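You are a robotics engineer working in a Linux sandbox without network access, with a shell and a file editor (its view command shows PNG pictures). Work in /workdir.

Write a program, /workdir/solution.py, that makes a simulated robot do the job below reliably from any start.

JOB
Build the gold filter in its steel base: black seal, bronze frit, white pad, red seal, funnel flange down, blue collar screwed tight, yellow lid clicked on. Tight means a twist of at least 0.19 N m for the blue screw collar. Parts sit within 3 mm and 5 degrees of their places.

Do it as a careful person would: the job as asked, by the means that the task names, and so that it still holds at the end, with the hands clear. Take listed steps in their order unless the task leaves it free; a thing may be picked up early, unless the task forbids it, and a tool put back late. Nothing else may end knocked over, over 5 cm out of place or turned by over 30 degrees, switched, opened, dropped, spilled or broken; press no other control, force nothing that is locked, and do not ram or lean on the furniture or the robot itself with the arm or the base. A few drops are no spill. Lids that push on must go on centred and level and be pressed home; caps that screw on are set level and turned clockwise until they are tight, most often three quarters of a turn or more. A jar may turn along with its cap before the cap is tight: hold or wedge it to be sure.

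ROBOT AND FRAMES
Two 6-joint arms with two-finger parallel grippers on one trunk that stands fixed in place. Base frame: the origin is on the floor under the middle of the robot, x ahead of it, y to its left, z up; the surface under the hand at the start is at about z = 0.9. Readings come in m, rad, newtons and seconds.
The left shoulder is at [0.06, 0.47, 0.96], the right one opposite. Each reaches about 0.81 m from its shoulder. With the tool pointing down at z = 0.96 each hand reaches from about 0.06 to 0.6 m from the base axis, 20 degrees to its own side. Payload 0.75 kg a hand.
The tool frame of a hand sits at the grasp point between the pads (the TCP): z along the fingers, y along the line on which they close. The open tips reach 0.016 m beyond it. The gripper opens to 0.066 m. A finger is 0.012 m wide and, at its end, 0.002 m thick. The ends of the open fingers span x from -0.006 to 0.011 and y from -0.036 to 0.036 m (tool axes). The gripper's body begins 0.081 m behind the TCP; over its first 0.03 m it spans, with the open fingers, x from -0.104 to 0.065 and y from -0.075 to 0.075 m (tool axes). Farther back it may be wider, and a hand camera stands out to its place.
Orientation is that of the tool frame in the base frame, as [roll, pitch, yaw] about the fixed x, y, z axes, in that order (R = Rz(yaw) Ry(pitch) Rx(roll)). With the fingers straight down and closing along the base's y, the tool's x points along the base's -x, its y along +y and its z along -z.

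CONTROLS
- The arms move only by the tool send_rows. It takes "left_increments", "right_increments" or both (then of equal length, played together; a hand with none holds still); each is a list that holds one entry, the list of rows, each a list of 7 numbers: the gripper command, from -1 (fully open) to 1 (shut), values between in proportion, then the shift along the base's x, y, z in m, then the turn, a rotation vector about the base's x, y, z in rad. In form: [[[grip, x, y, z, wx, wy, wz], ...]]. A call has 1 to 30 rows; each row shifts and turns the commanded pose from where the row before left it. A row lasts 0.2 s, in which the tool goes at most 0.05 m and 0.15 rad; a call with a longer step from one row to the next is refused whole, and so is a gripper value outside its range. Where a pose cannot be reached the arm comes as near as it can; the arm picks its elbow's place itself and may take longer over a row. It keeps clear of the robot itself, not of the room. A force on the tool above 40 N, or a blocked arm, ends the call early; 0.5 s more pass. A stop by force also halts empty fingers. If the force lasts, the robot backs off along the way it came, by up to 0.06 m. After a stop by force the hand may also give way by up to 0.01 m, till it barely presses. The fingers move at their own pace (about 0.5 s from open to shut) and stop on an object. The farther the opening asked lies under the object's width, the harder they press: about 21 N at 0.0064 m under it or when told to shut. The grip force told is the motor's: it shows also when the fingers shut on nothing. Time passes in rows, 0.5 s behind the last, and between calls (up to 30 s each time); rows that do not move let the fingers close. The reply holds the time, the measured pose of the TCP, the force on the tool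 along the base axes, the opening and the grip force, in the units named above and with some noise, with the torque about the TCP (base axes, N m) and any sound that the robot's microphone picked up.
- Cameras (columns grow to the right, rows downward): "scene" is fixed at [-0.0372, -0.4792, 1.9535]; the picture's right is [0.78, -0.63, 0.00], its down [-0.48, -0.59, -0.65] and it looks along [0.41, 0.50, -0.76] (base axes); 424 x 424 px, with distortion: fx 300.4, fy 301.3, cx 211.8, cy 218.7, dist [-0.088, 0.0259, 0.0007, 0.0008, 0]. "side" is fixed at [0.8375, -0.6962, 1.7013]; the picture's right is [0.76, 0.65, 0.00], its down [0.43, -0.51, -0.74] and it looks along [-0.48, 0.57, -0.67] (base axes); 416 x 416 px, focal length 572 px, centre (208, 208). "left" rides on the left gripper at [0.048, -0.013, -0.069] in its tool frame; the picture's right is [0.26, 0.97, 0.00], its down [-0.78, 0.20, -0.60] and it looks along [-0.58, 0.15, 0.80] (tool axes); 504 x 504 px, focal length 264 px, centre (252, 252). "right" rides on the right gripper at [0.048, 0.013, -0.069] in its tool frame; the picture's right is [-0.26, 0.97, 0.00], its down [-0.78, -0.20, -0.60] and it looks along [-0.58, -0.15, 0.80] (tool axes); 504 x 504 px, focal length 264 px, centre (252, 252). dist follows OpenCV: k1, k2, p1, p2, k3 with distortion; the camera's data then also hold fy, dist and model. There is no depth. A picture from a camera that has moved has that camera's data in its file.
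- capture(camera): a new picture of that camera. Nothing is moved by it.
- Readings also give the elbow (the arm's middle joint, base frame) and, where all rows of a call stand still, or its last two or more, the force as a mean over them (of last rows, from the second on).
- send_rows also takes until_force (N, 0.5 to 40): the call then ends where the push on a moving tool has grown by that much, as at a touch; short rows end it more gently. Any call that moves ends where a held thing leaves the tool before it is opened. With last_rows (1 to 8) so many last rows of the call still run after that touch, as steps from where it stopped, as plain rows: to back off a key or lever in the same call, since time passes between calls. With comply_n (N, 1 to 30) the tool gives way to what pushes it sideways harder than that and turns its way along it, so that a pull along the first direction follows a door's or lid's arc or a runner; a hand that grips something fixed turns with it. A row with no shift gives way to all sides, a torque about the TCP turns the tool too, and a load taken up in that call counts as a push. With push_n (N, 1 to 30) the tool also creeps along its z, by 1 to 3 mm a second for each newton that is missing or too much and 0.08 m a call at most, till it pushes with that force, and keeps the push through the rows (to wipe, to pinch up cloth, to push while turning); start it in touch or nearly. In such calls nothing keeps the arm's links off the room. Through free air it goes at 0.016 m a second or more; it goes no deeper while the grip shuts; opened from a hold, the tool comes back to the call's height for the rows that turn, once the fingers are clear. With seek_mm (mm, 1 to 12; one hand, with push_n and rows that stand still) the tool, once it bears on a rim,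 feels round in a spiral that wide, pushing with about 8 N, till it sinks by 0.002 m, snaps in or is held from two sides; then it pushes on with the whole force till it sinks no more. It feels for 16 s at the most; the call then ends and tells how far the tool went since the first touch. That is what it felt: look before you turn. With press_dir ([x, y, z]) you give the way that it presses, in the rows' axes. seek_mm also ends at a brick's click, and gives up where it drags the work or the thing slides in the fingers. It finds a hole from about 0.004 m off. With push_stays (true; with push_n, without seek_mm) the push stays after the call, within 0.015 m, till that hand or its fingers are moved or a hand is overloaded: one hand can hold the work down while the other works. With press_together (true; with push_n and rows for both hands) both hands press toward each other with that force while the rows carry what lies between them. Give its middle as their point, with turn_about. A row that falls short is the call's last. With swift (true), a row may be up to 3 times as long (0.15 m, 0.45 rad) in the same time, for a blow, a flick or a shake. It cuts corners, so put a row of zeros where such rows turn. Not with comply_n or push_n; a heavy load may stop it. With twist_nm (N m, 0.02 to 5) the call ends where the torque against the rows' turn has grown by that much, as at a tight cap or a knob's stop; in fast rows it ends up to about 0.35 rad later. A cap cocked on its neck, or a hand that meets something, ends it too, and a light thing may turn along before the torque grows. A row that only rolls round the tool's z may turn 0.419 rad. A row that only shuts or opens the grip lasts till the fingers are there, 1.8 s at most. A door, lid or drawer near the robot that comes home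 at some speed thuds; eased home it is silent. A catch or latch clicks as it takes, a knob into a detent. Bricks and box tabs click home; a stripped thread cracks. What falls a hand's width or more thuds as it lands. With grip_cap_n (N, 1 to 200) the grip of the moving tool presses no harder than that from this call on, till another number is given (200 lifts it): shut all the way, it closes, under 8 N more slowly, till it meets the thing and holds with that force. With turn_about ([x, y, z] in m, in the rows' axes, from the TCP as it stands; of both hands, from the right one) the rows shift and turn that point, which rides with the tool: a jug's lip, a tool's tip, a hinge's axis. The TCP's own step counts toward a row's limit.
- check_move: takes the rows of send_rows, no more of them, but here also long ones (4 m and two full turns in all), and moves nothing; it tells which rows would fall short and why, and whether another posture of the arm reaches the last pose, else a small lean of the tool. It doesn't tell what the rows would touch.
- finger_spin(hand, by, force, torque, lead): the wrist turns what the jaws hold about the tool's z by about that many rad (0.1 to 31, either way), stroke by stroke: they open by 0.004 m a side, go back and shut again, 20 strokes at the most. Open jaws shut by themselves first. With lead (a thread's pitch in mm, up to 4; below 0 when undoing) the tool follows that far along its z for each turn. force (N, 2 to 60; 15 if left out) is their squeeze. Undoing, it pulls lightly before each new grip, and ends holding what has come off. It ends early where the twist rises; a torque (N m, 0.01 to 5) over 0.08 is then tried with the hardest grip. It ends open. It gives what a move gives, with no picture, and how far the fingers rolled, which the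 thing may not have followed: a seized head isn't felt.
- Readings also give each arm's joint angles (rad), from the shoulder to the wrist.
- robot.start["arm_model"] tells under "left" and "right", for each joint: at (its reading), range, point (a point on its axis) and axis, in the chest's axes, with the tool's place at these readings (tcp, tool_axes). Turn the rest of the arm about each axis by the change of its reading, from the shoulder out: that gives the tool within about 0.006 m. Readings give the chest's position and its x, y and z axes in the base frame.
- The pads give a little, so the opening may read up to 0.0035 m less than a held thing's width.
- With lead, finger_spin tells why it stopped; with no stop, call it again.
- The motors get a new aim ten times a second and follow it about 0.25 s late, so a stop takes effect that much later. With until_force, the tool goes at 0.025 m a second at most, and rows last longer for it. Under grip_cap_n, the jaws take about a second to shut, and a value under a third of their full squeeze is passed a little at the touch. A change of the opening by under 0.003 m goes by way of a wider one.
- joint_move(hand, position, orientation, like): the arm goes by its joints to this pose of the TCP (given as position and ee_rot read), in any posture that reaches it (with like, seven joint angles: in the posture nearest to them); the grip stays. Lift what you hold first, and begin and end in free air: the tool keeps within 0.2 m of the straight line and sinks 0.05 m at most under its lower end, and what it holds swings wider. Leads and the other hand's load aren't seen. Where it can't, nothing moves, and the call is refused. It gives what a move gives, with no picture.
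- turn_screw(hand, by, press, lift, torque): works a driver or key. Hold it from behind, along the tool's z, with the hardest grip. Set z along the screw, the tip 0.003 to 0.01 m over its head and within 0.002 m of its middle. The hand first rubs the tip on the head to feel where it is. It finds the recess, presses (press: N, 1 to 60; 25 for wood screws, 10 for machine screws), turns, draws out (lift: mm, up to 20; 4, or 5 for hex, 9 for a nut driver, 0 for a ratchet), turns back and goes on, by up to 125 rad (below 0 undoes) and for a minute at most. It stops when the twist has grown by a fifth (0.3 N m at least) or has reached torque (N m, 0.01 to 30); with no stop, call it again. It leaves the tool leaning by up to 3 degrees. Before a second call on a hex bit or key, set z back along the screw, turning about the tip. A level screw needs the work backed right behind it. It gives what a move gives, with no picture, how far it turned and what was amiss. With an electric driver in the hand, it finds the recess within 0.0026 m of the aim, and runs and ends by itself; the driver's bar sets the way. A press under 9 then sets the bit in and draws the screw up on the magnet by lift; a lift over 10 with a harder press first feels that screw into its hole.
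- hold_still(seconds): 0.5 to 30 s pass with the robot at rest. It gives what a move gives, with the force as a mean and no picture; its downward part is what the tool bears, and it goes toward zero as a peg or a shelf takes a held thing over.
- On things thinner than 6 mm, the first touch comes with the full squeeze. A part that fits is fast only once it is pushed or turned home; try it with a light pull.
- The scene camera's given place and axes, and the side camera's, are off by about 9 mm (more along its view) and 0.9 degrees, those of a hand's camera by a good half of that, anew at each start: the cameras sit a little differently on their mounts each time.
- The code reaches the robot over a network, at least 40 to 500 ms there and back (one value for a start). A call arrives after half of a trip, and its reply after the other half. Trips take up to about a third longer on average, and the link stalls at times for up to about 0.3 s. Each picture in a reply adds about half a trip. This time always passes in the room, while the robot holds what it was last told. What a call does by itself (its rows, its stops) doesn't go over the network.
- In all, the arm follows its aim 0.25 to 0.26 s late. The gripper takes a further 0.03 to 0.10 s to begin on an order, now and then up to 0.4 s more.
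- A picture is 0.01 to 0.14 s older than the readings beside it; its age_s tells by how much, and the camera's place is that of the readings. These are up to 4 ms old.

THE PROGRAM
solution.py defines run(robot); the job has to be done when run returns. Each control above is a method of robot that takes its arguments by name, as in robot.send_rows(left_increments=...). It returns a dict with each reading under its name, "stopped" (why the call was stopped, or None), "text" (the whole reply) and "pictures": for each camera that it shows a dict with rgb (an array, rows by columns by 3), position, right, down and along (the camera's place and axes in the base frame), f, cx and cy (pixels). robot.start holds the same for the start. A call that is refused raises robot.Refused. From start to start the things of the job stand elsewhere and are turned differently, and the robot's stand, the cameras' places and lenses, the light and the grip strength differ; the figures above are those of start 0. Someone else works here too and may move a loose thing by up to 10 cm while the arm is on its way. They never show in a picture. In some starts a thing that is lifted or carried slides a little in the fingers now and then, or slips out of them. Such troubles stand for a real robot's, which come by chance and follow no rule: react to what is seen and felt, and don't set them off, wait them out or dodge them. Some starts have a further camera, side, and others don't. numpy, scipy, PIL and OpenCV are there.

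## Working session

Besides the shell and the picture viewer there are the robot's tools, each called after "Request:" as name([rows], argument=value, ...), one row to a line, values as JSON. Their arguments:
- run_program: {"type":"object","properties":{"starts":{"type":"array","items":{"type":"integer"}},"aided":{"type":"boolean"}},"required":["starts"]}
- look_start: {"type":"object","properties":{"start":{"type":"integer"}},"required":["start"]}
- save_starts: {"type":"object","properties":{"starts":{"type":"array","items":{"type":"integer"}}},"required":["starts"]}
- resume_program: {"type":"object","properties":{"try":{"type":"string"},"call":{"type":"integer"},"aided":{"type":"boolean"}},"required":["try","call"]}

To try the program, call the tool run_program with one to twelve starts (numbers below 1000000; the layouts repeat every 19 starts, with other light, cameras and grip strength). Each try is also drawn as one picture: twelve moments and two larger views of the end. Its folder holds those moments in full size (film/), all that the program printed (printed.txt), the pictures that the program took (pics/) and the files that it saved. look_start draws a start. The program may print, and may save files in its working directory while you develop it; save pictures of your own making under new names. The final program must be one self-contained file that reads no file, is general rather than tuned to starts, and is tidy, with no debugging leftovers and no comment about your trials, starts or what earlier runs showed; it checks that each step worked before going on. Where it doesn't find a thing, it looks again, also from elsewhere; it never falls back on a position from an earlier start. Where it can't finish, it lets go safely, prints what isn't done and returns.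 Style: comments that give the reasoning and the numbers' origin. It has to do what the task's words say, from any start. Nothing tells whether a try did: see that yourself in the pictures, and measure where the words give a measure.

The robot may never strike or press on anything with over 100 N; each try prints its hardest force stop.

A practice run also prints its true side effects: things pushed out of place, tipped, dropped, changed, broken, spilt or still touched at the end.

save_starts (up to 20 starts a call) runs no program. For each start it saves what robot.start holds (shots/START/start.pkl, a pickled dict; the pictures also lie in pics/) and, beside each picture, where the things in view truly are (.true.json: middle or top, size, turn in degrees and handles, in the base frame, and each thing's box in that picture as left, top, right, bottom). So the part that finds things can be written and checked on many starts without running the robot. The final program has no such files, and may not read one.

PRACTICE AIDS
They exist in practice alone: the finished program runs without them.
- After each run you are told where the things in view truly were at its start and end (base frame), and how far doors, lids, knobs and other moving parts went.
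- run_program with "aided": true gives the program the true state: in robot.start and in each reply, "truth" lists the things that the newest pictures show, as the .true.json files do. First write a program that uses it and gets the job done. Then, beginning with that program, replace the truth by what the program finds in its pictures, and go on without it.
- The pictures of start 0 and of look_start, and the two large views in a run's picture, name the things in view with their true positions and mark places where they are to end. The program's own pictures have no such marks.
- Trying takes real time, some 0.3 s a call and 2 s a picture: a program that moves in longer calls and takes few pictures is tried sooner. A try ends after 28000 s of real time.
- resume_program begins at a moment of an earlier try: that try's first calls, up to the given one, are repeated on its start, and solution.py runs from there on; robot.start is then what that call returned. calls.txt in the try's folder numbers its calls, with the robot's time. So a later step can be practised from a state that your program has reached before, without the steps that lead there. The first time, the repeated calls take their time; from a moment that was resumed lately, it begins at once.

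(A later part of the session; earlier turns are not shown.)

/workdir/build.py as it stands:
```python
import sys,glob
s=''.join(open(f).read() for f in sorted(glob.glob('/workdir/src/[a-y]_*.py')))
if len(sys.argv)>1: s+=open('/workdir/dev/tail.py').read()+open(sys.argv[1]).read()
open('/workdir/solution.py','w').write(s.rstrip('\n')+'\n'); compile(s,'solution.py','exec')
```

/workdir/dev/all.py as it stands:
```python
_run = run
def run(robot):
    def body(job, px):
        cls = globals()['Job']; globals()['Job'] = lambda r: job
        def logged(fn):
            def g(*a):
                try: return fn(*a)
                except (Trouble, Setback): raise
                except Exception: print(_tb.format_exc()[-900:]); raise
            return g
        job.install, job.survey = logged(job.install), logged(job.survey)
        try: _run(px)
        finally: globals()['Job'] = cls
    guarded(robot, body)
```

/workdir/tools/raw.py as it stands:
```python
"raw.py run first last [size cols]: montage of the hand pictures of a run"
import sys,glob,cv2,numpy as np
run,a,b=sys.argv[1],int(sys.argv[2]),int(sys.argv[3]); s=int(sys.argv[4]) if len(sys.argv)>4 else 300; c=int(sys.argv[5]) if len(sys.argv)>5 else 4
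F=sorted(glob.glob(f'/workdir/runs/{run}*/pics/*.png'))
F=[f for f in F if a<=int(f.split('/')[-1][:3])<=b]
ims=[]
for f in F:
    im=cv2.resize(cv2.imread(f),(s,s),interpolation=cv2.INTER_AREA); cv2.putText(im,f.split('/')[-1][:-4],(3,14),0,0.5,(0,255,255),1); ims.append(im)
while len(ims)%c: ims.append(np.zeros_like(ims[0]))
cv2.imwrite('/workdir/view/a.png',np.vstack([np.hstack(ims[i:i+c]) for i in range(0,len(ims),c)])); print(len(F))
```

Request:
run_program(starts=[200,201,202,203,204,205,206,207], aided=false)

```text
start 200: the program ran to its end; ended at 759 s after 420 calls; force stops 0; side effects: none; picture: runs/047_start200/film.png
truly, at the start (base frame, m): steel filter base middle [0.341, -0.081, 0.93], turned -80.0 degrees; black seal middle [0.365, 0.062, 0.916], turned -97.0 degrees; bronze frit middle [0.436, 0.053, 0.917], turned -97.0 degrees; white filter pad middle [0.374, 0.134, 0.916], turned -97.0 degrees; red seal middle [0.446, 0.124, 0.916], turned -97.0 degrees; clear filter funnel middle [0.281, -0.21, 0.93], turned -19.0 degrees; blue screw collar middle [0.312, -0.305, 0.91], turned 135.0 degrees; yellow funnel lid middle [0.41, -0.193, 0.906], turned -63.0 degrees; disc rest middle [0.405, 0.093, 0.907], turned -97.0 degrees; hood light switch middle [0.459, 0.25, 1.3], turned to 14.0 degrees (shut -14.0, open 14.0); waste bottle cap middle [0.665, 0.015, 1.064], turned -90.0 degrees; memory module middle [0.612, -0.345, 0.905], turned -85.0 degrees; waste bottle middle [0.665, 0.015, 0.986], turned -90.0 degrees; short stir bar middle [0.674, -0.135, 0.908], turned -82.0 degrees; wash bottle middle [0.676, 0.124, 1.005], turned -30.0 degrees
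truly, at the end (base frame, m): steel filter base middle [0.346, -0.081, 0.93], turned -82.0 degrees; bronze frit middle [0.335, -0.082, 0.949], turned -116.0 degrees; white filter pad middle [0.334, -0.082, 0.952], turned -118.0 degrees; red seal middle [0.335, -0.083, 0.955], turned -173.0 degrees; clear filter funnel middle [0.335, -0.082, 0.986], turned -27.0 degrees; blue screw collar middle [0.335, -0.082, 0.96], turned 155.0 degrees; yellow funnel lid middle [0.335, -0.082, 1.014], turned -48.0 degrees; hood light switch middle [0.459, 0.25, 1.3], turned to 14.0 degrees (shut -14.0, open 14.0); disc rest middle [0.406, 0.093, 0.907], turned -98.0 degrees; memory module middle [0.612, -0.345, 0.905], turned -85.0 degrees
truly, parts that move: hood light switch turns from -14 (shut) to 14 (open) degrees: 14 at the start, 14 to 14 on the way, 14 at the end; left waste cupboard door turns from 0 (shut) to 108 (open) degrees: 0 at the start, 0 to 0 on the way, 0 at the end
collar: turned by 723 degrees, twist 0.53 N m
lid: it slipped out of the fingers; trying again

start 201: the program ran to its end; ended at 807 s after 485 calls; force stops 0; side effects: none; picture: runs/047_start201/film.png
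truly, at the start (base frame, m): steel filter base middle [0.427, -0.023, 0.93], turned -87.0 degrees; black seal middle [0.404, 0.131, 0.916], turned -100.0 degrees; bronze frit middle [0.475, 0.118, 0.917], turned -100.0 degrees; white filter pad middle [0.417, 0.201, 0.916], turned -100.0 degrees; red seal middle [0.488, 0.189, 0.916], turned -100.0 degrees; clear filter funnel middle [0.407, -0.136, 0.93], turned -14.0 degrees; blue screw collar middle [0.517, -0.169, 0.91], turned -89.0 degrees; yellow funnel lid middle [0.417, -0.33, 0.906], turned 110.0 degrees; disc rest middle [0.446, 0.16, 0.907], turned -100.0 degrees; hood light switch middle [0.559, 0.3, 1.3], turned to 14.0 degrees (shut -14.0, open 14.0)
truly, at the end (base frame, m): steel filter base middle [0.424, -0.026, 0.93], turned -89.0 degrees; black seal middle [0.414, -0.027, 0.945], turned -97.0 degrees; bronze frit middle [0.413, -0.027, 0.949], turned -101.0 degrees; white filter pad middle [0.413, -0.026, 0.952], turned -119.0 degrees; red seal middle [0.414, -0.026, 0.955], turned -135.0 degrees; clear filter funnel middle [0.413, -0.026, 0.986], turned -7.0 degrees; blue screw collar middle [0.413, -0.026, 0.96], turned -96.0 degrees; yellow funnel lid middle [0.413, -0.026, 1.014], turned 139.0 degrees; hood light switch middle [0.559, 0.3, 1.3], turned to 14.0 degrees (shut -14.0, open 14.0); disc rest middle [0.448, 0.157, 0.907], turned -100.0 degrees
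truly, parts that move: hood light switch turns from -14 (shut) to 14 (open) degrees: 14 at the start, 14 to 14 on the way, 14 at the end; left waste cupboard door turns from 0 (shut) to 108 (open) degrees: 0 at the start, 0 to 0 on the way, 0 at the end
black seal: the base is not where it was; trying again
collar: turned by 733 degrees, twist 0.52 N m

start 202: the program ran to its end; ended at 500 s after 334 calls; force stops 0; side effects: none; picture: runs/047_start202/film.png
truly, at the start (base frame, m): steel filter base middle [0.346, -0.078, 0.93], turned -89.0 degrees; black seal middle [0.286, 0.114, 0.916], turned -121.0 degrees; bronze frit middle [0.347, 0.077, 0.917], turned -121.0 degrees; white filter pad middle [0.324, 0.176, 0.916], turned -121.0 degrees; red seal middle [0.385, 0.138, 0.916], turned -121.0 degrees; clear filter funnel middle [0.467, 0.078, 0.93], turned 81.0 degrees; blue screw collar middle [0.423, -0.202, 0.91], turned 124.0 degrees; yellow funnel lid middle [0.478, -0.109, 0.906], turned -3.0 degrees; disc rest middle [0.336, 0.126, 0.907], turned -121.0 degrees; hood light switch middle [0.459, 0.3, 1.3], turned to 14.0 degrees (shut -14.0, open 14.0); waste bottle cap middle [0.665, 0.065, 1.064], turned -90.0 degrees; waste bottle middle [0.665, 0.065, 0.986], turned -90.0 degrees; memory module middle [0.612, -0.295, 0.905], turned -85.0 degrees
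truly, at the end (base frame, m): steel filter base middle [0.346, -0.078, 0.93], turned -90.0 degrees; black seal middle [0.335, -0.077, 0.945], turned -112.0 degrees; bronze frit middle [0.335, -0.078, 0.949], turned -130.0 degrees; white filter pad middle [0.335, -0.077, 0.952], turned -139.0 degrees; red seal middle [0.335, -0.077, 0.955], turned -140.0 degrees; clear filter funnel middle [0.336, -0.077, 0.986], turned 59.0 degrees; blue screw collar middle [0.335, -0.078, 0.96], turned 125.0 degrees; yellow funnel lid middle [0.336, -0.077, 1.014], turned 12.0 degrees; hood light switch middle [0.459, 0.3, 1.3], turned to 14.0 degrees (shut -14.0, open 14.0); disc rest middle [0.337, 0.125, 0.907], turned -122.0 degrees; memory module middle [0.612, -0.295, 0.905], turned -85.0 degrees
truly, parts that move: hood light switch turns from -14 (shut) to 14 (open) degrees: 14 at the start, 14 to 14 on the way, 14 at the end
collar: turned by 738 degrees, twist 0.54 N m

start 203: the program ran to its end; ended at 695 s after 502 calls; force stops 0; side effects: none; picture: runs/047_start203/film.png
truly, at the start (base frame, m): steel filter base middle [0.451, -0.103, 0.93], turned 156.0 degrees; black seal middle [0.281, 0.071, 0.916], turned -105.0 degrees; bronze frit middle [0.35, 0.052, 0.917], turned -105.0 degrees; white filter pad middle [0.3, 0.141, 0.916], turned -105.0 degrees; red seal middle [0.369, 0.122, 0.916], turned -105.0 degrees; clear filter funnel middle [0.298, -0.07, 0.93], turned 96.0 degrees; blue screw collar middle [0.407, -0.326, 0.91], turned 178.0 degrees; yellow funnel lid middle [0.472, 0.029, 0.906], turned -74.0 degrees; disc rest middle [0.325, 0.097, 0.907], turned -105.0 degrees; hood light switch middle [0.459,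 0.25, 1.3], turned to 14.0 degrees (shut -14.0, open 14.0); waste bottle cap middle [0.665, 0.015, 1.064], turned -90.0 degrees; waste bottle middle [0.665, 0.015, 0.986], turned -90.0 degrees; memory module middle [0.612, -0.345, 0.905], turned -85.0 degrees; short stir bar middle [0.674, -0.135, 0.908], turned -82.0 degrees; wash bottle middle [0.676, 0.124, 1.005], turned -30.0 degrees; glass dish middle [0.685, -0.135, 0.907], turned -90.0 degrees
truly, at the end (base frame, m): steel filter base middle [0.444, -0.11, 0.93], turned 149.0 degrees; black seal middle [0.45, -0.1, 0.945], turned -136.0 degrees; bronze frit middle [0.45, -0.101, 0.949], turned -129.0 degrees; white filter pad middle [0.45, -0.1, 0.952], turned -137.0 degrees; red seal middle [0.449, -0.1, 0.955], turned -134.0 degrees; clear filter funnel middle [0.45, -0.1, 0.986], turned 3.0 degrees; blue screw collar middle [0.45, -0.101, 0.96], turned 172.0 degrees; yellow funnel lid middle [0.45, -0.1, 1.014], turned -52.0 degrees; hood light switch middle [0.459, 0.25, 1.3], turned to 14.0 degrees (shut -14.0, open 14.0); disc rest middle [0.325, 0.096, 0.907], turned -105.0 degrees; memory module middle [0.612, -0.345, 0.905], turned -85.0 degrees
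truly, parts that move: hood light switch turns from -14 (shut) to 14 (open) degrees: 14 at the start, 14 to 14 on the way, 14 at the end; left waste cupboard door turns from 0 (shut) to 108 (open) degrees: 0 at the start, 0 to 0 on the way, 0 at the end
red seal: the right arm does not reach [ 0.474 -0.103  1.011]; trying again
funnel: it is not where it was; trying again
collar: the right arm does not reach [ 0.466 -0.103  1.007]; trying again
collar: it is stuck on the funnel; trying again
collar: turned by 737 degrees, twist 0.57 N m

start 204: the program ran to its end; ended at 736 s after 395 calls; force stops 0; side effects: none; picture: runs/047_start204/film.png
truly, at the start (base frame, m): steel filter base middle [0.377, -0.102, 0.93], turned 14.0 degrees; black seal middle [0.346, 0.041, 0.916], turned -97.0 degrees; bronze frit middle [0.418, 0.032, 0.917], turned -97.0 degrees; white filter pad middle [0.355, 0.113, 0.916], turned -97.0 degrees; red seal middle [0.427, 0.103, 0.916], turned -97.0 degrees; clear filter funnel middle [0.304, -0.321, 0.93], turned -153.0 degrees; blue screw collar middle [0.313, -0.233, 0.91], turned -104.0 degrees; yellow funnel lid middle [0.498, -0.24, 0.906], turned 41.0 degrees; disc rest middle [0.386, 0.072, 0.907], turned -97.0 degrees; hood light switch middle [0.459, 0.25, 1.3], turned to 14.0 degrees (shut -14.0, open 14.0); waste bottle cap middle [0.665, 0.015, 1.064], turned -90.0 degrees; waste bottle middle [0.665, 0.015, 0.986], turned -90.0 degrees; memory module middle [0.612, -0.345, 0.905], turned -85.0 degrees; wash bottle middle [0.676, 0.125, 1.005], turned -30.0 degrees; short stir bar middle [0.674, -0.135, 0.908], turned -82.0 degrees; intake tray middle [0.645, -0.35, 0.916], turned -86.0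 degrees
truly, at the end (base frame, m): steel filter base middle [0.375, -0.103, 0.93], turned 12.0 degrees; black seal middle [0.377, -0.114, 0.945], turned -112.0 degrees; bronze frit middle [0.378, -0.114, 0.949], turned -106.0 degrees; white filter pad middle [0.378, -0.114, 0.952], turned -115.0 degrees; red seal middle [0.378, -0.114, 0.955], turned -109.0 degrees; clear filter funnel middle [0.378, -0.114, 0.986], turned -143.0 degrees; blue screw collar middle [0.378, -0.114, 0.96], turned -85.0 degrees; yellow funnel lid middle [0.378, -0.114, 1.014], turned 59.0 degrees; hood light switch middle [0.459, 0.25, 1.3], turned to 14.0 degrees (shut -14.0, open 14.0); disc rest middle [0.386, 0.072, 0.907], turned -97.0 degrees; memory module middle [0.612, -0.345, 0.905], turned -85.0 degrees
truly, parts that move: hood light switch turns from -14 (shut) to 14 (open) degrees: 14 at the start, 14 to 14 on the way, 14 at the end; left waste cupboard door turns from 0 (shut) to 108 (open) degrees: 0 at the start, 0 to 0 on the way, 0 at the end; right waste cupboard door turns from 0 (shut) to 108 (open) degrees: 0 at the start, 0 to 0 on the way, 0 at the end
collar: turned by 725 degrees, twist 0.56 N m

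start 205: the program ran to its end; ended at 1260 s after 624 calls; force stops 0; side effects: gf lid is still touched; picture: runs/047_start205/film.png
truly, at the start (base frame, m): steel filter base middle [0.389, -0.08, 0.93], turned -121.0 degrees; black seal middle [0.341, 0.088, 0.916], turned -84.0 degrees; bronze frit middle [0.413, 0.096, 0.917], turned -84.0 degrees; white filter pad middle [0.333, 0.16, 0.916], turned -84.0 degrees; red seal middle [0.405, 0.168, 0.916], turned -84.0 degrees; clear filter funnel middle [0.378, -0.212, 0.93], turned 13.0 degrees; blue screw collar middle [0.521, -0.216, 0.91], turned 57.0 degrees; yellow funnel lid middle [0.499, 0.057, 0.906], turned -87.0 degrees; disc rest middle [0.373, 0.128, 0.907], turned -84.0 degrees; hood light switch middle [0.509, 0.3, 1.3], turned to 14.0 degrees (shut -14.0, open 14.0); waste bottle cap middle [0.715, 0.065, 1.064], turned -90.0 degrees
truly, at the end (base frame, m): steel filter base middle [0.473, -0.132, 0.93], turned -130.0 degrees; black seal middle [0.464, -0.124, 0.945], turned -114.0 degrees; bronze frit middle [0.465, -0.124, 0.949], turned -105.0 degrees; white filter pad middle [0.463, -0.125, 0.952], turned -118.0 degrees; red seal middle [0.464, -0.124, 0.955], turned -95.0 degrees; clear filter funnel middle [0.464, -0.124, 0.986], turned 7.0 degrees; blue screw collar middle [0.464, -0.125, 0.96], turned -14.0 degrees; yellow funnel lid middle [0.446, -0.043, 0.917], turned -178.0 degrees; disc rest middle [0.374, 0.13, 0.907], turned -84.0 degrees; short stir bar middle [0.724, -0.085, 0.908], turned -82.0 degrees; glass dish middle [0.735, -0.085, 0.907], turned -90.0 degrees; waste bottle middle [0.715, 0.065, 0.986], turned -90.0 degrees; long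 stir bar middle [0.746, -0.085, 0.908], turned -102.0 degrees; hood light switch middle [0.509, 0.3, 1.3], turned to 14.0 degrees (shut -14.0, open 14.0); waste bottle cap middle [0.715, 0.065, 1.064], turned -90.0 degrees; memory module middle [0.662, -0.295, 0.905], turned -85.0 degrees
truly, parts that move: hood light switch turns from -14 (shut) to 14 (open) degrees: 14 at the start, 14 to 14 on the way, 14 at the end; left waste cupboard door turns from 0 (shut) to 108 (open) degrees: 0 at the start, 0 to 0 on the way, 0 at the end
black seal: the base is not where it was; trying again
collar: turned by 726 degrees, twist 0.56 N m
lid: it slipped out of the fingers; trying again
lid: it does not go onto the funnel; trying again
lid: it does not go onto the funnel; trying again
lid: the hand is up against something; trying again
lid: the hand is up against something; trying again
lid: the hand is up against something; trying again
lid: it does not go onto the funnel; trying again
lid: the hand is up against something; trying again
Stopped: the lid could not be put in place. Not done: lid.
The hand could not be parked: the hand is up against something.

start 206: the program ran to its end; ended at 922 s after 532 calls; force stops 0; side effects: none; picture: runs/047_start206/film.png
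truly, at the start (base frame, m): steel filter base middle [0.469, -0.046, 0.93], turned 96.0 degrees; black seal middle [0.365, 0.063, 0.916], turned -89.0 degrees; bronze frit middle [0.437, 0.064, 0.917], turned -89.0 degrees; white filter pad middle [0.364, 0.135, 0.916], turned -89.0 degrees; red seal middle [0.436, 0.136, 0.916], turned -89.0 degrees; clear filter funnel middle [0.355, -0.034, 0.93], turned -145.0 degrees; blue screw collar middle [0.475, -0.177, 0.91], turned 59.0 degrees; yellow funnel lid middle [0.346, -0.188, 0.906], turned 115.0 degrees; disc rest middle [0.401, 0.099, 0.907], turned -89.0 degrees
truly, at the end (base frame, m): steel filter base middle [0.469, -0.046, 0.93], turned 96.0 degrees; clear filter funnel middle [0.48, -0.044, 0.986], turned -150.0 degrees; blue screw collar middle [0.479, -0.045, 1.008], turned 79.0 degrees; yellow funnel lid middle [0.346, -0.188, 0.906], turned 115.0 degrees; disc rest middle [0.401, 0.099, 0.907], turned -89.0 degrees
truly, parts that move: left waste cupboard door turns from 0 (shut) to 108 (open) degrees: 0 at the start, 0 to 0 on the way, 0 at the end
collar: it does not go over the funnel; trying again
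collar: it is not on the base; trying again
collar: it is not on the base; trying again
collar: it is not on the base; trying again
collar: it is not on the base; trying again
collar: it is not on the base; trying again
collar: it is not on the base; trying again
collar: it is not on the base; trying again
Stopped: the collar could not be put in place. Not done: collar, lid.

start 207: the program ran to its end; ended at 349 s after 189 calls; force stops 0; side effects: none; picture: runs/047_start207/film.png
truly, at the start (base frame, m): steel filter base middle [0.393, 0.023, 0.93], turned -84.0 degrees; black seal middle [0.433, 0.133, 0.916], turned -77.0 degrees; bronze frit middle [0.503, 0.15, 0.917], turned -77.0 degrees; white filter pad middle [0.416, 0.203, 0.916], turned -77.0 degrees; red seal middle [0.486, 0.22, 0.916], turned -77.0 degrees; clear filter funnel middle [0.354, -0.117, 0.93], turned -66.0 degrees; blue screw collar middle [0.475, -0.285, 0.91], turned -139.0 degrees; yellow funnel lid middle [0.437, -0.162, 0.906], turned -76.0 degrees; disc rest middle [0.459, 0.176, 0.907], turned -77.0 degrees; hood light switch middle [0.509, 0.35, 1.3], turned to 14.0 degrees (shut -14.0, open 14.0); waste bottle cap middle [0.715, 0.115, 1.064], turned -90.0 degrees; waste bottle middle [0.715, 0.115, 0.986], turned -90.0 degrees
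truly, at the end (base frame, m): steel filter base middle [0.393, 0.023, 0.93], turned -84.0 degrees; black seal middle [0.382, 0.022, 0.945], turned -73.0 degrees; bronze frit middle [0.383, 0.023, 0.949], turned -95.0 degrees; white filter pad middle [0.382, 0.022, 0.952], turned -95.0 degrees; red seal middle [0.383, 0.022, 0.955], turned -150.0 degrees; clear filter funnel middle [0.354, -0.116, 0.93], turned -72.0 degrees; blue screw collar middle [0.475, -0.285, 0.91], turned -139.0 degrees; yellow funnel lid middle [0.437, -0.162, 0.906], turned -76.0 degrees; hood light switch middle [0.509, 0.35, 1.3], turned to 14.0 degrees (shut -14.0, open 14.0); disc rest middle [0.459, 0.176, 0.907], turned -77.0 degrees
truly, parts that move: hood light switch turns from -14 (shut) to 14 (open) degrees: 14 at the start, 14 to 14 on the way, 14 at the end; left waste cupboard door turns from 0 (shut) to 108 (open) degrees: 0 at the start, 0 to 0 on the way, 0 at the end
funnel: the base is not where it was; trying again
funnel: the base is not where it was; trying again
funnel: the base is not where it was; trying again
funnel: the base is not where it was; trying again
funnel: the base is not where it was; trying again
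funnel: the base is not where it was; trying again
funnel: the base is not where it was; trying again
funnel: the base is not where it was; trying again
Stopped: the funnel could not be put in place. Not done: funnel, collar, lid.
```

```bash
cd /workdir && ls runs/047_start207/pics | grep png | tail -32 | tr '\n' ' '; echo; ls runs/047_start206/pics | grep png | tail -100 | tr '\n' ' '; echo; ls runs/047_start205/pics | grep png | tail -95 | tr '\n' ' '; python tools/raw.py 047_start207 160 186 375 4
```

```text
109_left.png 115_left.png 119_left.png 121_left.png 123_left.png 128_left.png 131_left.png 135_left.png 137_left.png 143_left.png 146_left.png 150_left.png 154_right.png 156_right.png 158_right.png 162_right.png 166_right.png 168_right.png 172_left.png 176_right.png 179_left.png 183_right.png 186_left.png 190_right.png 193_left.png 197_right.png 200_left.png 204_right.png 207_left.png 211_right.png 214_left.png 218_right.png 
307_right.png 309_right.png 314_right.png 316_right.png 323_right.png 331_right.png 333_right.png 336_right.png 338_right.png 339_right.png 342_right.png 345_right.png 347_right.png 349_right.png 352_left.png 355_right.png 359_left.png 361_left.png 364_right.png 367_left.png 370_right.png 373_left.png 377_left.png 379_left.png 380_left.png 384_right.png 386_right.png 389_left.png 393_right.png 395_right.png 398_left.png 400_left.png 403_right.png 406_left.png 410_right.png 413_left.png 416_right.png 419_right.png 421_right.png 422_right.png 425_right.png 427_right.png 430_right.png 432_right.png 435_left.png 438_right.png 441_left.png 443_left.png 446_right.png 450_left.png 453_right.png 456_left.png 459_left.png 461_left.png 462_left.png 467_right.png 469_right.png 472_left.png 475_right.png 477_right.png 480_left.png 482_left.png 485_right.png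 489_left.png 492_right.png 495_left.png 498_right.png 501_right.png 503_right.png 504_right.png 507_right.png 509_right.png 511_right.png 514_right.png 517_left.png 520_right.png 523_left.png 525_left.png 528_right.png 531_left.png 534_right.png 538_left.png 541_left.png 543_left.png 544_left.png 548_right.png 550_right.png 553_left.png 556_right.png 559_right.png 562_left.png 564_left.png 567_right.png 570_left.png 573_right.png 576_left.png 579_right.png 583_right.png 585_right.png 586_right.png 
294_right.png 306_right.png 319_right.png 330_right.png 340_right.png 363_right.png 374_right.png 389_right.png 401_right.png 403_right.png 405_right.png 407_right.png 409_right.png 412_right.png 415_right.png 420_right.png 422_right.png 424_right.png 426_right.png 428_right.png 431_right.png 434_right.png 438_right.png 440_right.png 443_right.png 449_right.png 454_right.png 456_right.png 458_right.png 461_right.png 463_right.png 470_right.png 472_right.png 474_right.png 477_right.png 479_right.png 484_right.png 486_right.png 488_right.png 491_right.png 493_right.png 506_right.png 508_right.png 510_right.png 512_right.png 514_right.png 520_right.png 523_right.png 525_right.png 529_right.png 537_right.png 539_right.png 541_right.png 543_right.png 545_right.png 551_right.png 553_right.png 555_right.png 557_right.png 559_right.png 566_right.png 569_right.png 571_right.png 573_right.png 575_right.png 577_right.png 595_right.png 597_right.png 599_right.png 601_right.png 603_right.png 605_right.png 609_right.png 611_right.png 614_right.png 618_right.png 620_right.png 622_right.png 629_right.png 631_right.png 633_right.png 635_right.png 638_right.png 645_right.png 647_right.png 649_right.png 651_right.png 653_right.png 661_right.png 664_right.png 667_right.png 669_right.png 671_right.png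 673_right.png 675_right.png 8
```

View /workdir/view/a.png

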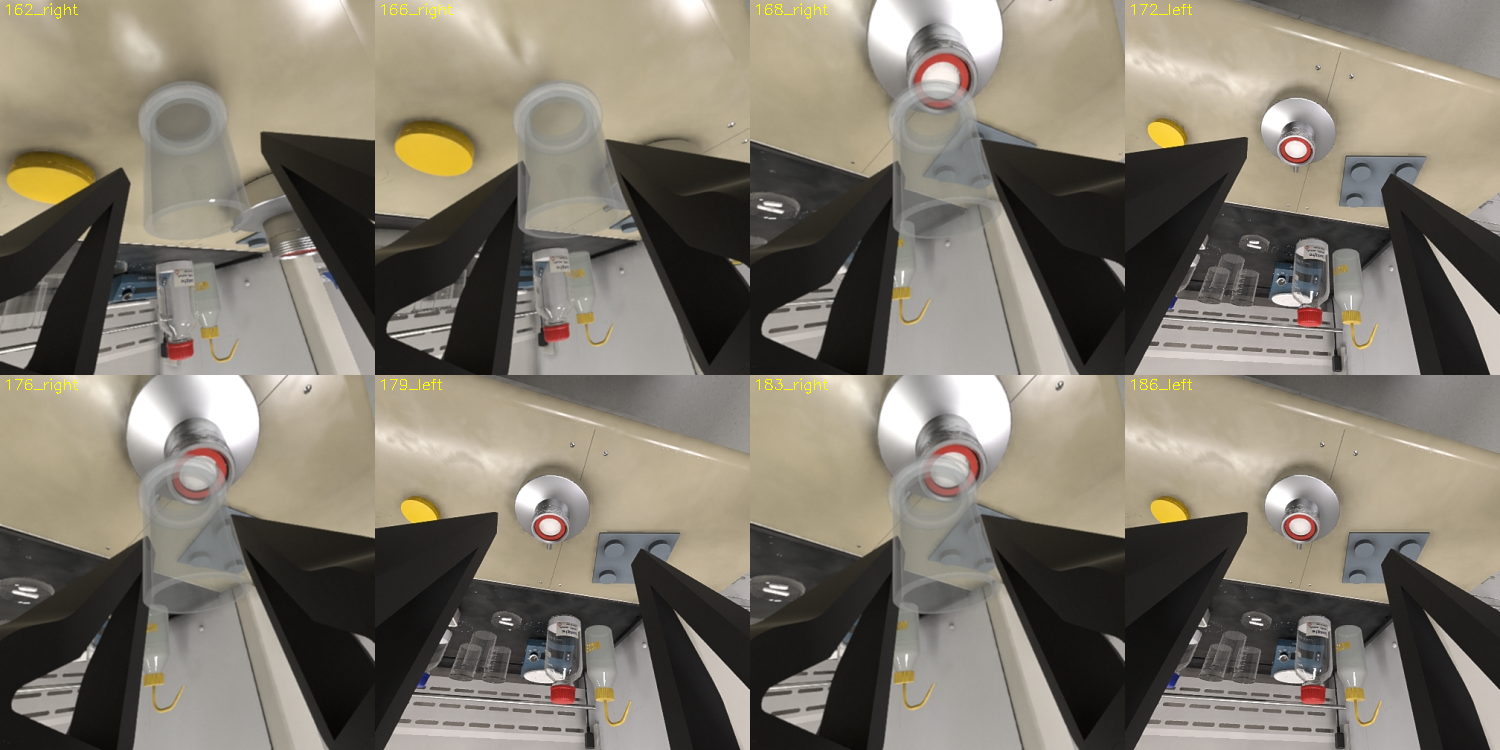

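```bash
cd /workdir && ls runs/047_start206/pics | grep png | tr '\n' ' ' | cut -c900-1500; python tools/raw.py 047_start206 290 386 250 6; cp view/a.png view/b.png; python tools/raw.py 047_start205 401 463 250 6
```

```text
ht.png 247_right.png 251_right.png 253_right.png 261_right.png 266_right.png 270_right.png 272_right.png 274_right.png 282_right.png 284_right.png 291_right.png 294_right.png 297_right.png 304_right.png 307_right.png 309_right.png 314_right.png 316_right.png 323_right.png 331_right.png 333_right.png 336_right.png 338_right.png 339_right.png 342_right.png 345_right.png 347_right.png 349_right.png 352_left.png 355_right.png 359_left.png 361_left.png 364_right.png 367_left.png 370_right.png 373_left.png 377_left.png 379_left.png 380_left.png 384_right.png 386_right.png 389_left.png 393_right.png 3
31
23
```

View /workdir/view/b.png

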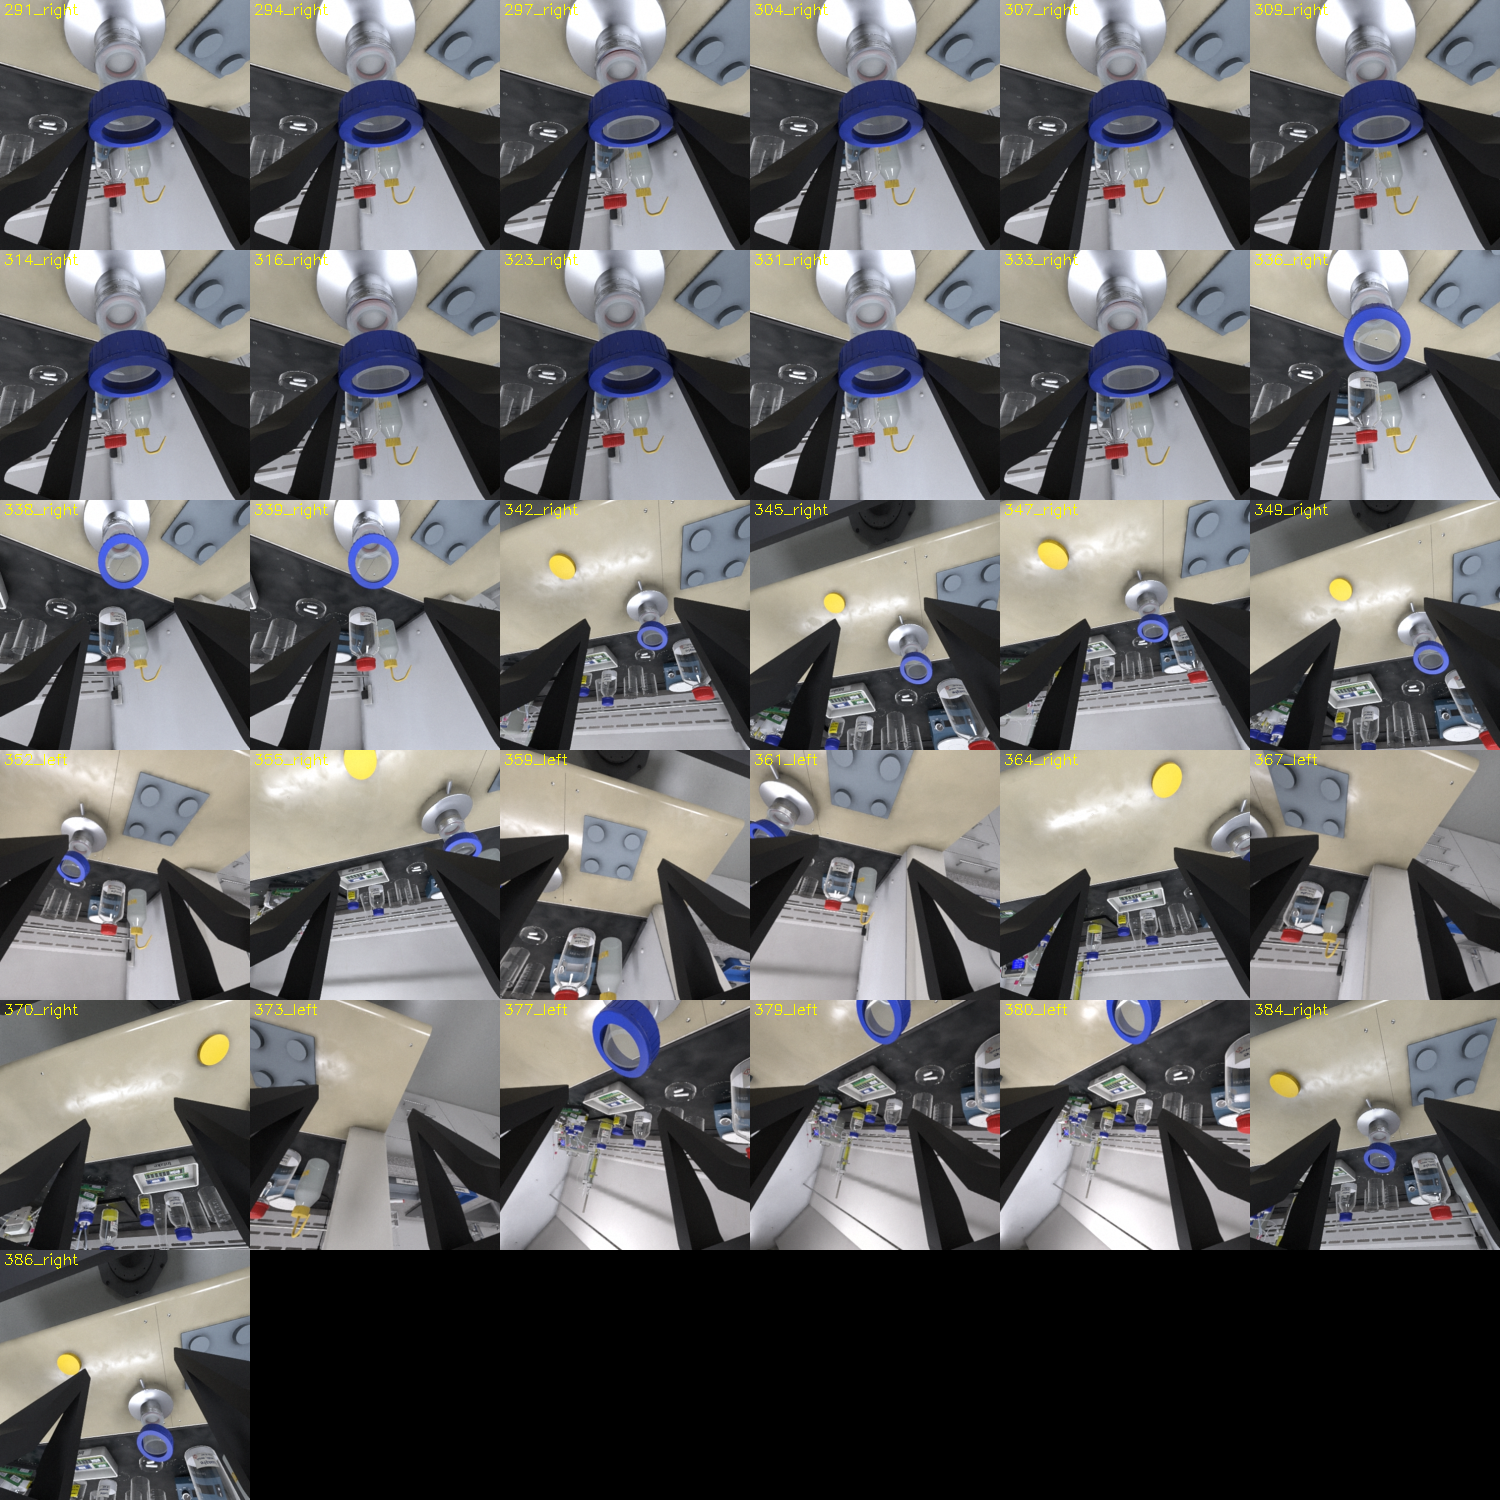

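View /workdir/view/a.png

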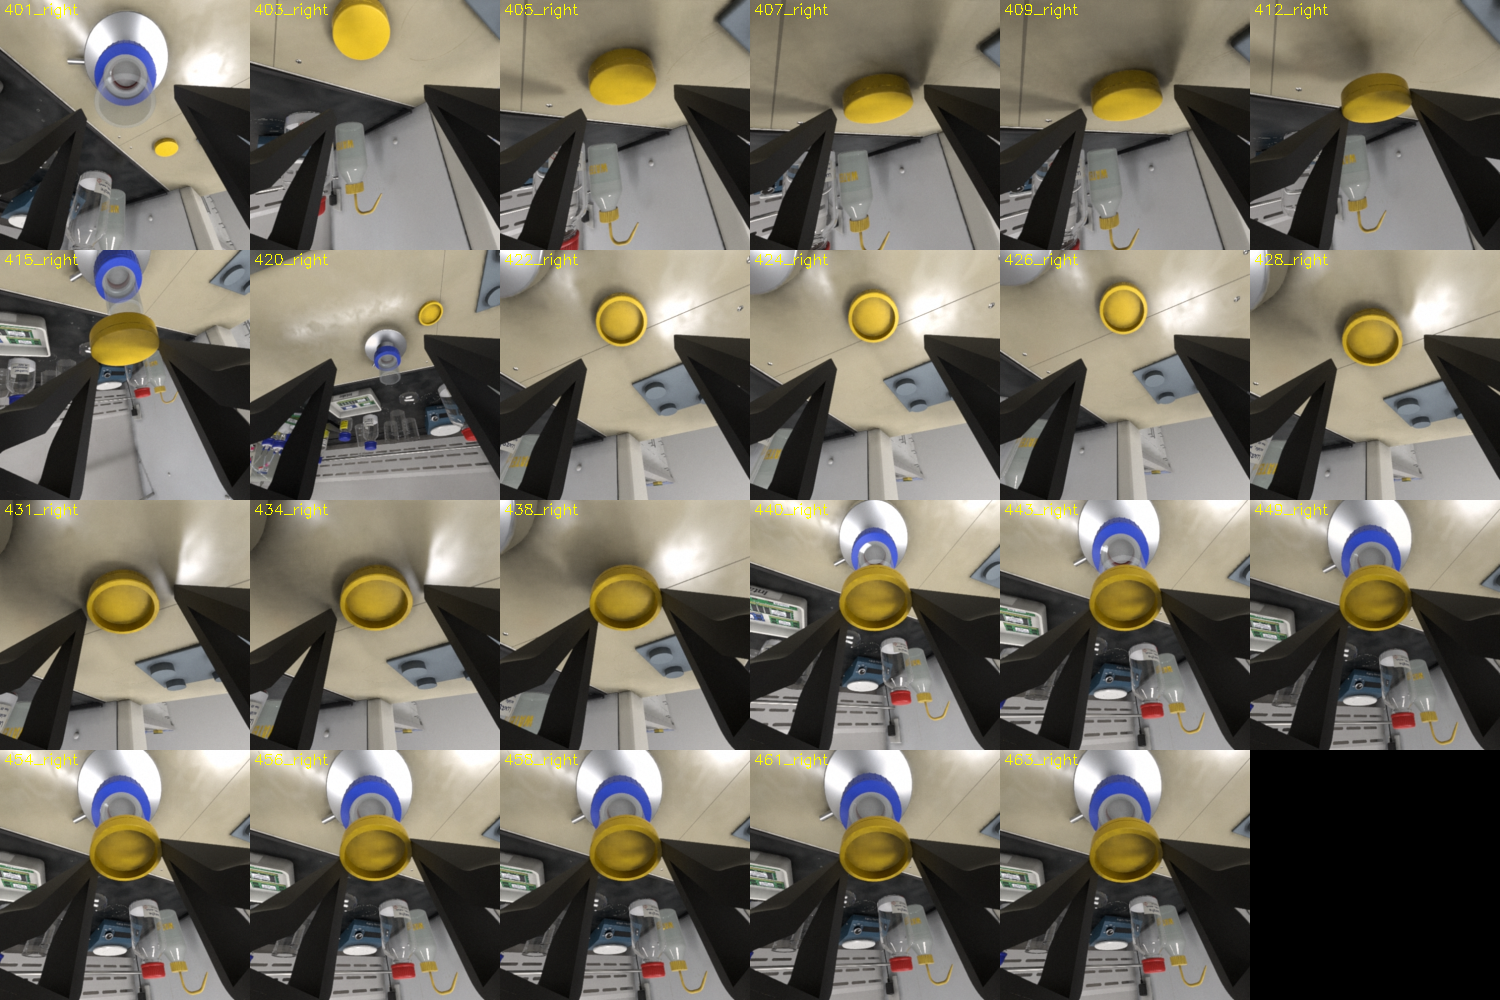

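```bash
cd /workdir && python build.py dev/all.py
```

```text
(no output)
```

Request:
run_program(starts=[206,207,203,205], aided=true)

```text
start 206: the program ran to its end; ended at 850 s after 506 calls; force stops 0; side effects: none; picture: runs/048_start206/film.png
truly, at the start (base frame, m): steel filter base middle [0.469, -0.046, 0.93], turned 96.0 degrees; black seal middle [0.365, 0.063, 0.916], turned -89.0 degrees; bronze frit middle [0.437, 0.064, 0.917], turned -89.0 degrees; white filter pad middle [0.364, 0.135, 0.916], turned -89.0 degrees; red seal middle [0.436, 0.136, 0.916], turned -89.0 degrees; clear filter funnel middle [0.355, -0.034, 0.93], turned -145.0 degrees; blue screw collar middle [0.475, -0.177, 0.91], turned 59.0 degrees; yellow funnel lid middle [0.346, -0.188, 0.906], turned 115.0 degrees; disc rest middle [0.401, 0.099, 0.907], turned -89.0 degrees
truly, at the end (base frame, m): steel filter base middle [0.471, -0.045, 0.93], turned 94.0 degrees; white filter pad middle [0.482, -0.045, 0.952], turned -93.0 degrees; red seal middle [0.482, -0.044, 0.955], turned -96.0 degrees; clear filter funnel middle [0.482, -0.044, 0.986], turned -156.0 degrees; blue screw collar middle [0.482, -0.044, 0.96], turned 53.0 degrees; yellow funnel lid middle [0.482, -0.044, 1.014], turned 125.0 degrees; disc rest middle [0.401, 0.099, 0.907], turned -90.0 degrees
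truly, parts that move: left waste cupboard door turns from 0 (shut) to 108 (open) degrees: 0 at the start, 0 to 0 on the way, 0 at the end; right waste cupboard door turns from 0 (shut) to 108 (open) degrees: 0 at the start, 0 to 0 on the way, 0 at the end
collar: turned by 736 degrees, twist 0.63 N m
lid: it is not where it was; trying again
cpu 27

start 207: the program ran to its end; ended at 601 s after 314 calls; force stops 0; side effects: none; picture: runs/048_start207/film.png
truly, at the start (base frame, m): steel filter base middle [0.393, 0.023, 0.93], turned -84.0 degrees; black seal middle [0.433, 0.133, 0.916], turned -77.0 degrees; bronze frit middle [0.503, 0.15, 0.917], turned -77.0 degrees; white filter pad middle [0.416, 0.203, 0.916], turned -77.0 degrees; red seal middle [0.486, 0.22, 0.916], turned -77.0 degrees; clear filter funnel middle [0.354, -0.117, 0.93], turned -66.0 degrees; blue screw collar middle [0.475, -0.285, 0.91], turned -139.0 degrees; yellow funnel lid middle [0.437, -0.162, 0.906], turned -76.0 degrees; disc rest middle [0.459, 0.176, 0.907], turned -77.0 degrees; hood light switch middle [0.509, 0.35, 1.3], turned to 14.0 degrees (shut -14.0, open 14.0); waste bottle cap middle [0.715, 0.115, 1.064], turned -90.0 degrees; waste bottle middle [0.715, 0.115, 0.986], turned -90.0 degrees
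truly, at the end (base frame, m): steel filter base middle [0.393, 0.023, 0.93], turned -84.0 degrees; black seal middle [0.383, 0.022, 0.945], turned -73.0 degrees; bronze frit middle [0.382, 0.023, 0.963], turned -124.0 degrees; white filter pad middle [0.416, 0.203, 0.916], turned -76.0 degrees; red seal middle [0.486, 0.22, 0.916], turned -76.0 degrees; clear filter funnel middle [0.354, -0.117, 0.93], turned -66.0 degrees; blue screw collar middle [0.475, -0.285, 0.91], turned -139.0 degrees; yellow funnel lid middle [0.437, -0.162, 0.906], turned -76.0 degrees; hood light switch middle [0.509, 0.35, 1.3], turned to 14.0 degrees (shut -14.0, open 14.0); disc rest middle [0.46, 0.177, 0.907], turned -76.0 degrees
truly, parts that move: hood light switch turns from -14 (shut) to 14 (open) degrees: 14 at the start, 14 to 14 on the way, 14 at the end; left waste cupboard door turns from 0 (shut) to 108 (open) degrees: 0 at the start, 0 to 0 on the way, 0 at the end
bronze frit: it slipped out of the fingers; trying again
SLID bronze frit call 83 [0.6 0.  5.5] 1
bronze frit: it slipped out of the fingers; trying again
WELL bronze frit L43 None None ('TRUE', array([-0.,  1., 61.]), 90)
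WELL bronze frit L44 None None ('TRUE', array([-0.,  1., 61.]), 90)
bronze frit: it is not in the well; trying again
WELL bronze frit L57 None None ('TRUE', array([-0.,  1., 61.]), 90)
WELL bronze frit L58 None None ('TRUE', array([-0.,  1., 61.]), 90)
bronze frit: it is not in the well; trying again
WELL bronze frit L71 None None ('TRUE', array([-0.,  1., 61.]), 90)
WELL bronze frit L72 None None ('TRUE', array([-0.,  1., 61.]), 90)
bronze frit: it is not in the well; trying again
WELL bronze frit L85 None None ('TRUE', array([-0.,  1., 61.]), 90)
WELL bronze frit L86 None None ('TRUE', array([-0.,  1., 61.]), 90)
bronze frit: it is not in the well; trying again
WELL bronze frit L99 None None ('TRUE', array([-0.,  1., 61.]), 90)
WELL bronze frit L100 None None ('TRUE', array([-0.,  1., 61.]), 90)
bronze frit: it is not in the well; trying again
WELL bronze frit L113 None None ('TRUE', array([-0.,  1., 61.]), 90)
WELL bronze frit L114 None None ('TRUE', array([-0.,  1., 61.]), 90)
bronze frit: it is not in the well; trying again
Stopped: the bronze frit could not be put in place. Not done: bronze frit, white pad, red seal, funnel, collar, lid.
cpu 71

start 203: the program ran to its end; ended at 567 s after 396 calls; force stops 0; side effects: none; picture: runs/048_start203/film.png
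truly, at the start (base frame, m): steel filter base middle [0.451, -0.103, 0.93], turned 156.0 degrees; black seal middle [0.281, 0.071, 0.916], turned -105.0 degrees; bronze frit middle [0.35, 0.052, 0.917], turned -105.0 degrees; white filter pad middle [0.3, 0.141, 0.916], turned -105.0 degrees; red seal middle [0.369, 0.122, 0.916], turned -105.0 degrees; clear filter funnel middle [0.298, -0.07, 0.93], turned 96.0 degrees; blue screw collar middle [0.407, -0.326, 0.91], turned 178.0 degrees; yellow funnel lid middle [0.472, 0.029, 0.906], turned -74.0 degrees; disc rest middle [0.325, 0.097, 0.907], turned -105.0 degrees; hood light switch middle [0.459, 0.25, 1.3], turned to 14.0 degrees (shut -14.0, open 14.0); waste bottle cap middle [0.665, 0.015, 1.064], turned -90.0 degrees; waste bottle middle [0.665, 0.015, 0.986], turned -90.0 degrees; memory module middle [0.612, -0.345, 0.905], turned -85.0 degrees; short stir bar middle [0.674, -0.135, 0.908], turned -82.0 degrees; wash bottle middle [0.676, 0.124, 1.005], turned -30.0 degrees; glass dish middle [0.685, -0.135, 0.907], turned -90.0 degrees
truly, at the end (base frame, m): steel filter base middle [0.453, -0.103, 0.93], turned 153.0 degrees; black seal middle [0.458, -0.094, 0.945], turned -134.0 degrees; bronze frit middle [0.458, -0.093, 0.949], turned -127.0 degrees; white filter pad middle [0.458, -0.093, 0.952], turned -127.0 degrees; red seal middle [0.458, -0.093, 0.955], turned -121.0 degrees; clear filter funnel middle [0.458, -0.093, 0.986], turned 85.0 degrees; blue screw collar middle [0.458, -0.093, 0.96], turned -165.0 degrees; yellow funnel lid middle [0.458, -0.093, 1.014], turned -51.0 degrees; hood light switch middle [0.459, 0.25, 1.3], turned to 14.0 degrees (shut -14.0, open 14.0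); disc rest middle [0.325, 0.097, 0.907], turned -105.0 degrees; memory module middle [0.612, -0.345, 0.905], turned -85.0 degrees
truly, parts that move: hood light switch turns from -14 (shut) to 14 (open) degrees: 14 at the start, 14 to 14 on the way, 14 at the end; left waste cupboard door turns from 0 (shut) to 108 (open) degrees: 0 at the start, 0 to 0 on the way, 0 at the end
collar: turned by 714 degrees, twist 0.71 N m
cpu 23

start 205: the program ran to its end; ended at 650 s after 382 calls; force stops 0; side effects: none; picture: runs/048_start205/film.png
truly, at the start (base frame, m): steel filter base middle [0.389, -0.08, 0.93], turned -121.0 degrees; black seal middle [0.341, 0.088, 0.916], turned -84.0 degrees; bronze frit middle [0.413, 0.096, 0.917], turned -84.0 degrees; white filter pad middle [0.333, 0.16, 0.916], turned -84.0 degrees; red seal middle [0.405, 0.168, 0.916], turned -84.0 degrees; clear filter funnel middle [0.378, -0.212, 0.93], turned 13.0 degrees; blue screw collar middle [0.521, -0.216, 0.91], turned 57.0 degrees; yellow funnel lid middle [0.499, 0.057, 0.906], turned -87.0 degrees; disc rest middle [0.373, 0.128, 0.907], turned -84.0 degrees; hood light switch middle [0.509, 0.3, 1.3], turned to 14.0 degrees (shut -14.0, open 14.0); waste bottle cap middle [0.715, 0.065, 1.064], turned -90.0 degrees
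truly, at the end (base frame, m): steel filter base middle [0.385, -0.083, 0.93], turned -130.0 degrees; black seal middle [0.377, -0.076, 0.945], turned -87.0 degrees; bronze frit middle [0.377, -0.076, 0.949], turned -110.0 degrees; white filter pad middle [0.377, -0.077, 0.952], turned -105.0 degrees; red seal middle [0.377, -0.076, 0.955], turned -114.0 degrees; clear filter funnel middle [0.377, -0.076, 0.986], turned 15.0 degrees; blue screw collar middle [0.377, -0.076, 0.96], turned 56.0 degrees; yellow funnel lid middle [0.377, -0.076, 1.014], turned -103.0 degrees; hood light switch middle [0.509, 0.3, 1.3], turned to 14.0 degrees (shut -14.0, open 14.0); disc rest middle [0.375, 0.126, 0.907], turned -84.0 degrees
truly, parts that move: hood light switch turns from -14 (shut) to 14 (open) degrees: 14 at the start, 14 to 14 on the way, 14 at the end; left waste cupboard door turns from 0 (shut) to 108 (open) degrees: 0 at the start, 0 to 0 on the way, 0 at the end
SLID black seal call 27 [ 0.1 -0.3  2.7] 6
SLID red seal call 110 [ 1.8 -0.   2.3] 1
funnel: it is not where it was; trying again
collar: turned by 739 degrees, twist 0.56 N m
cpu 22
```

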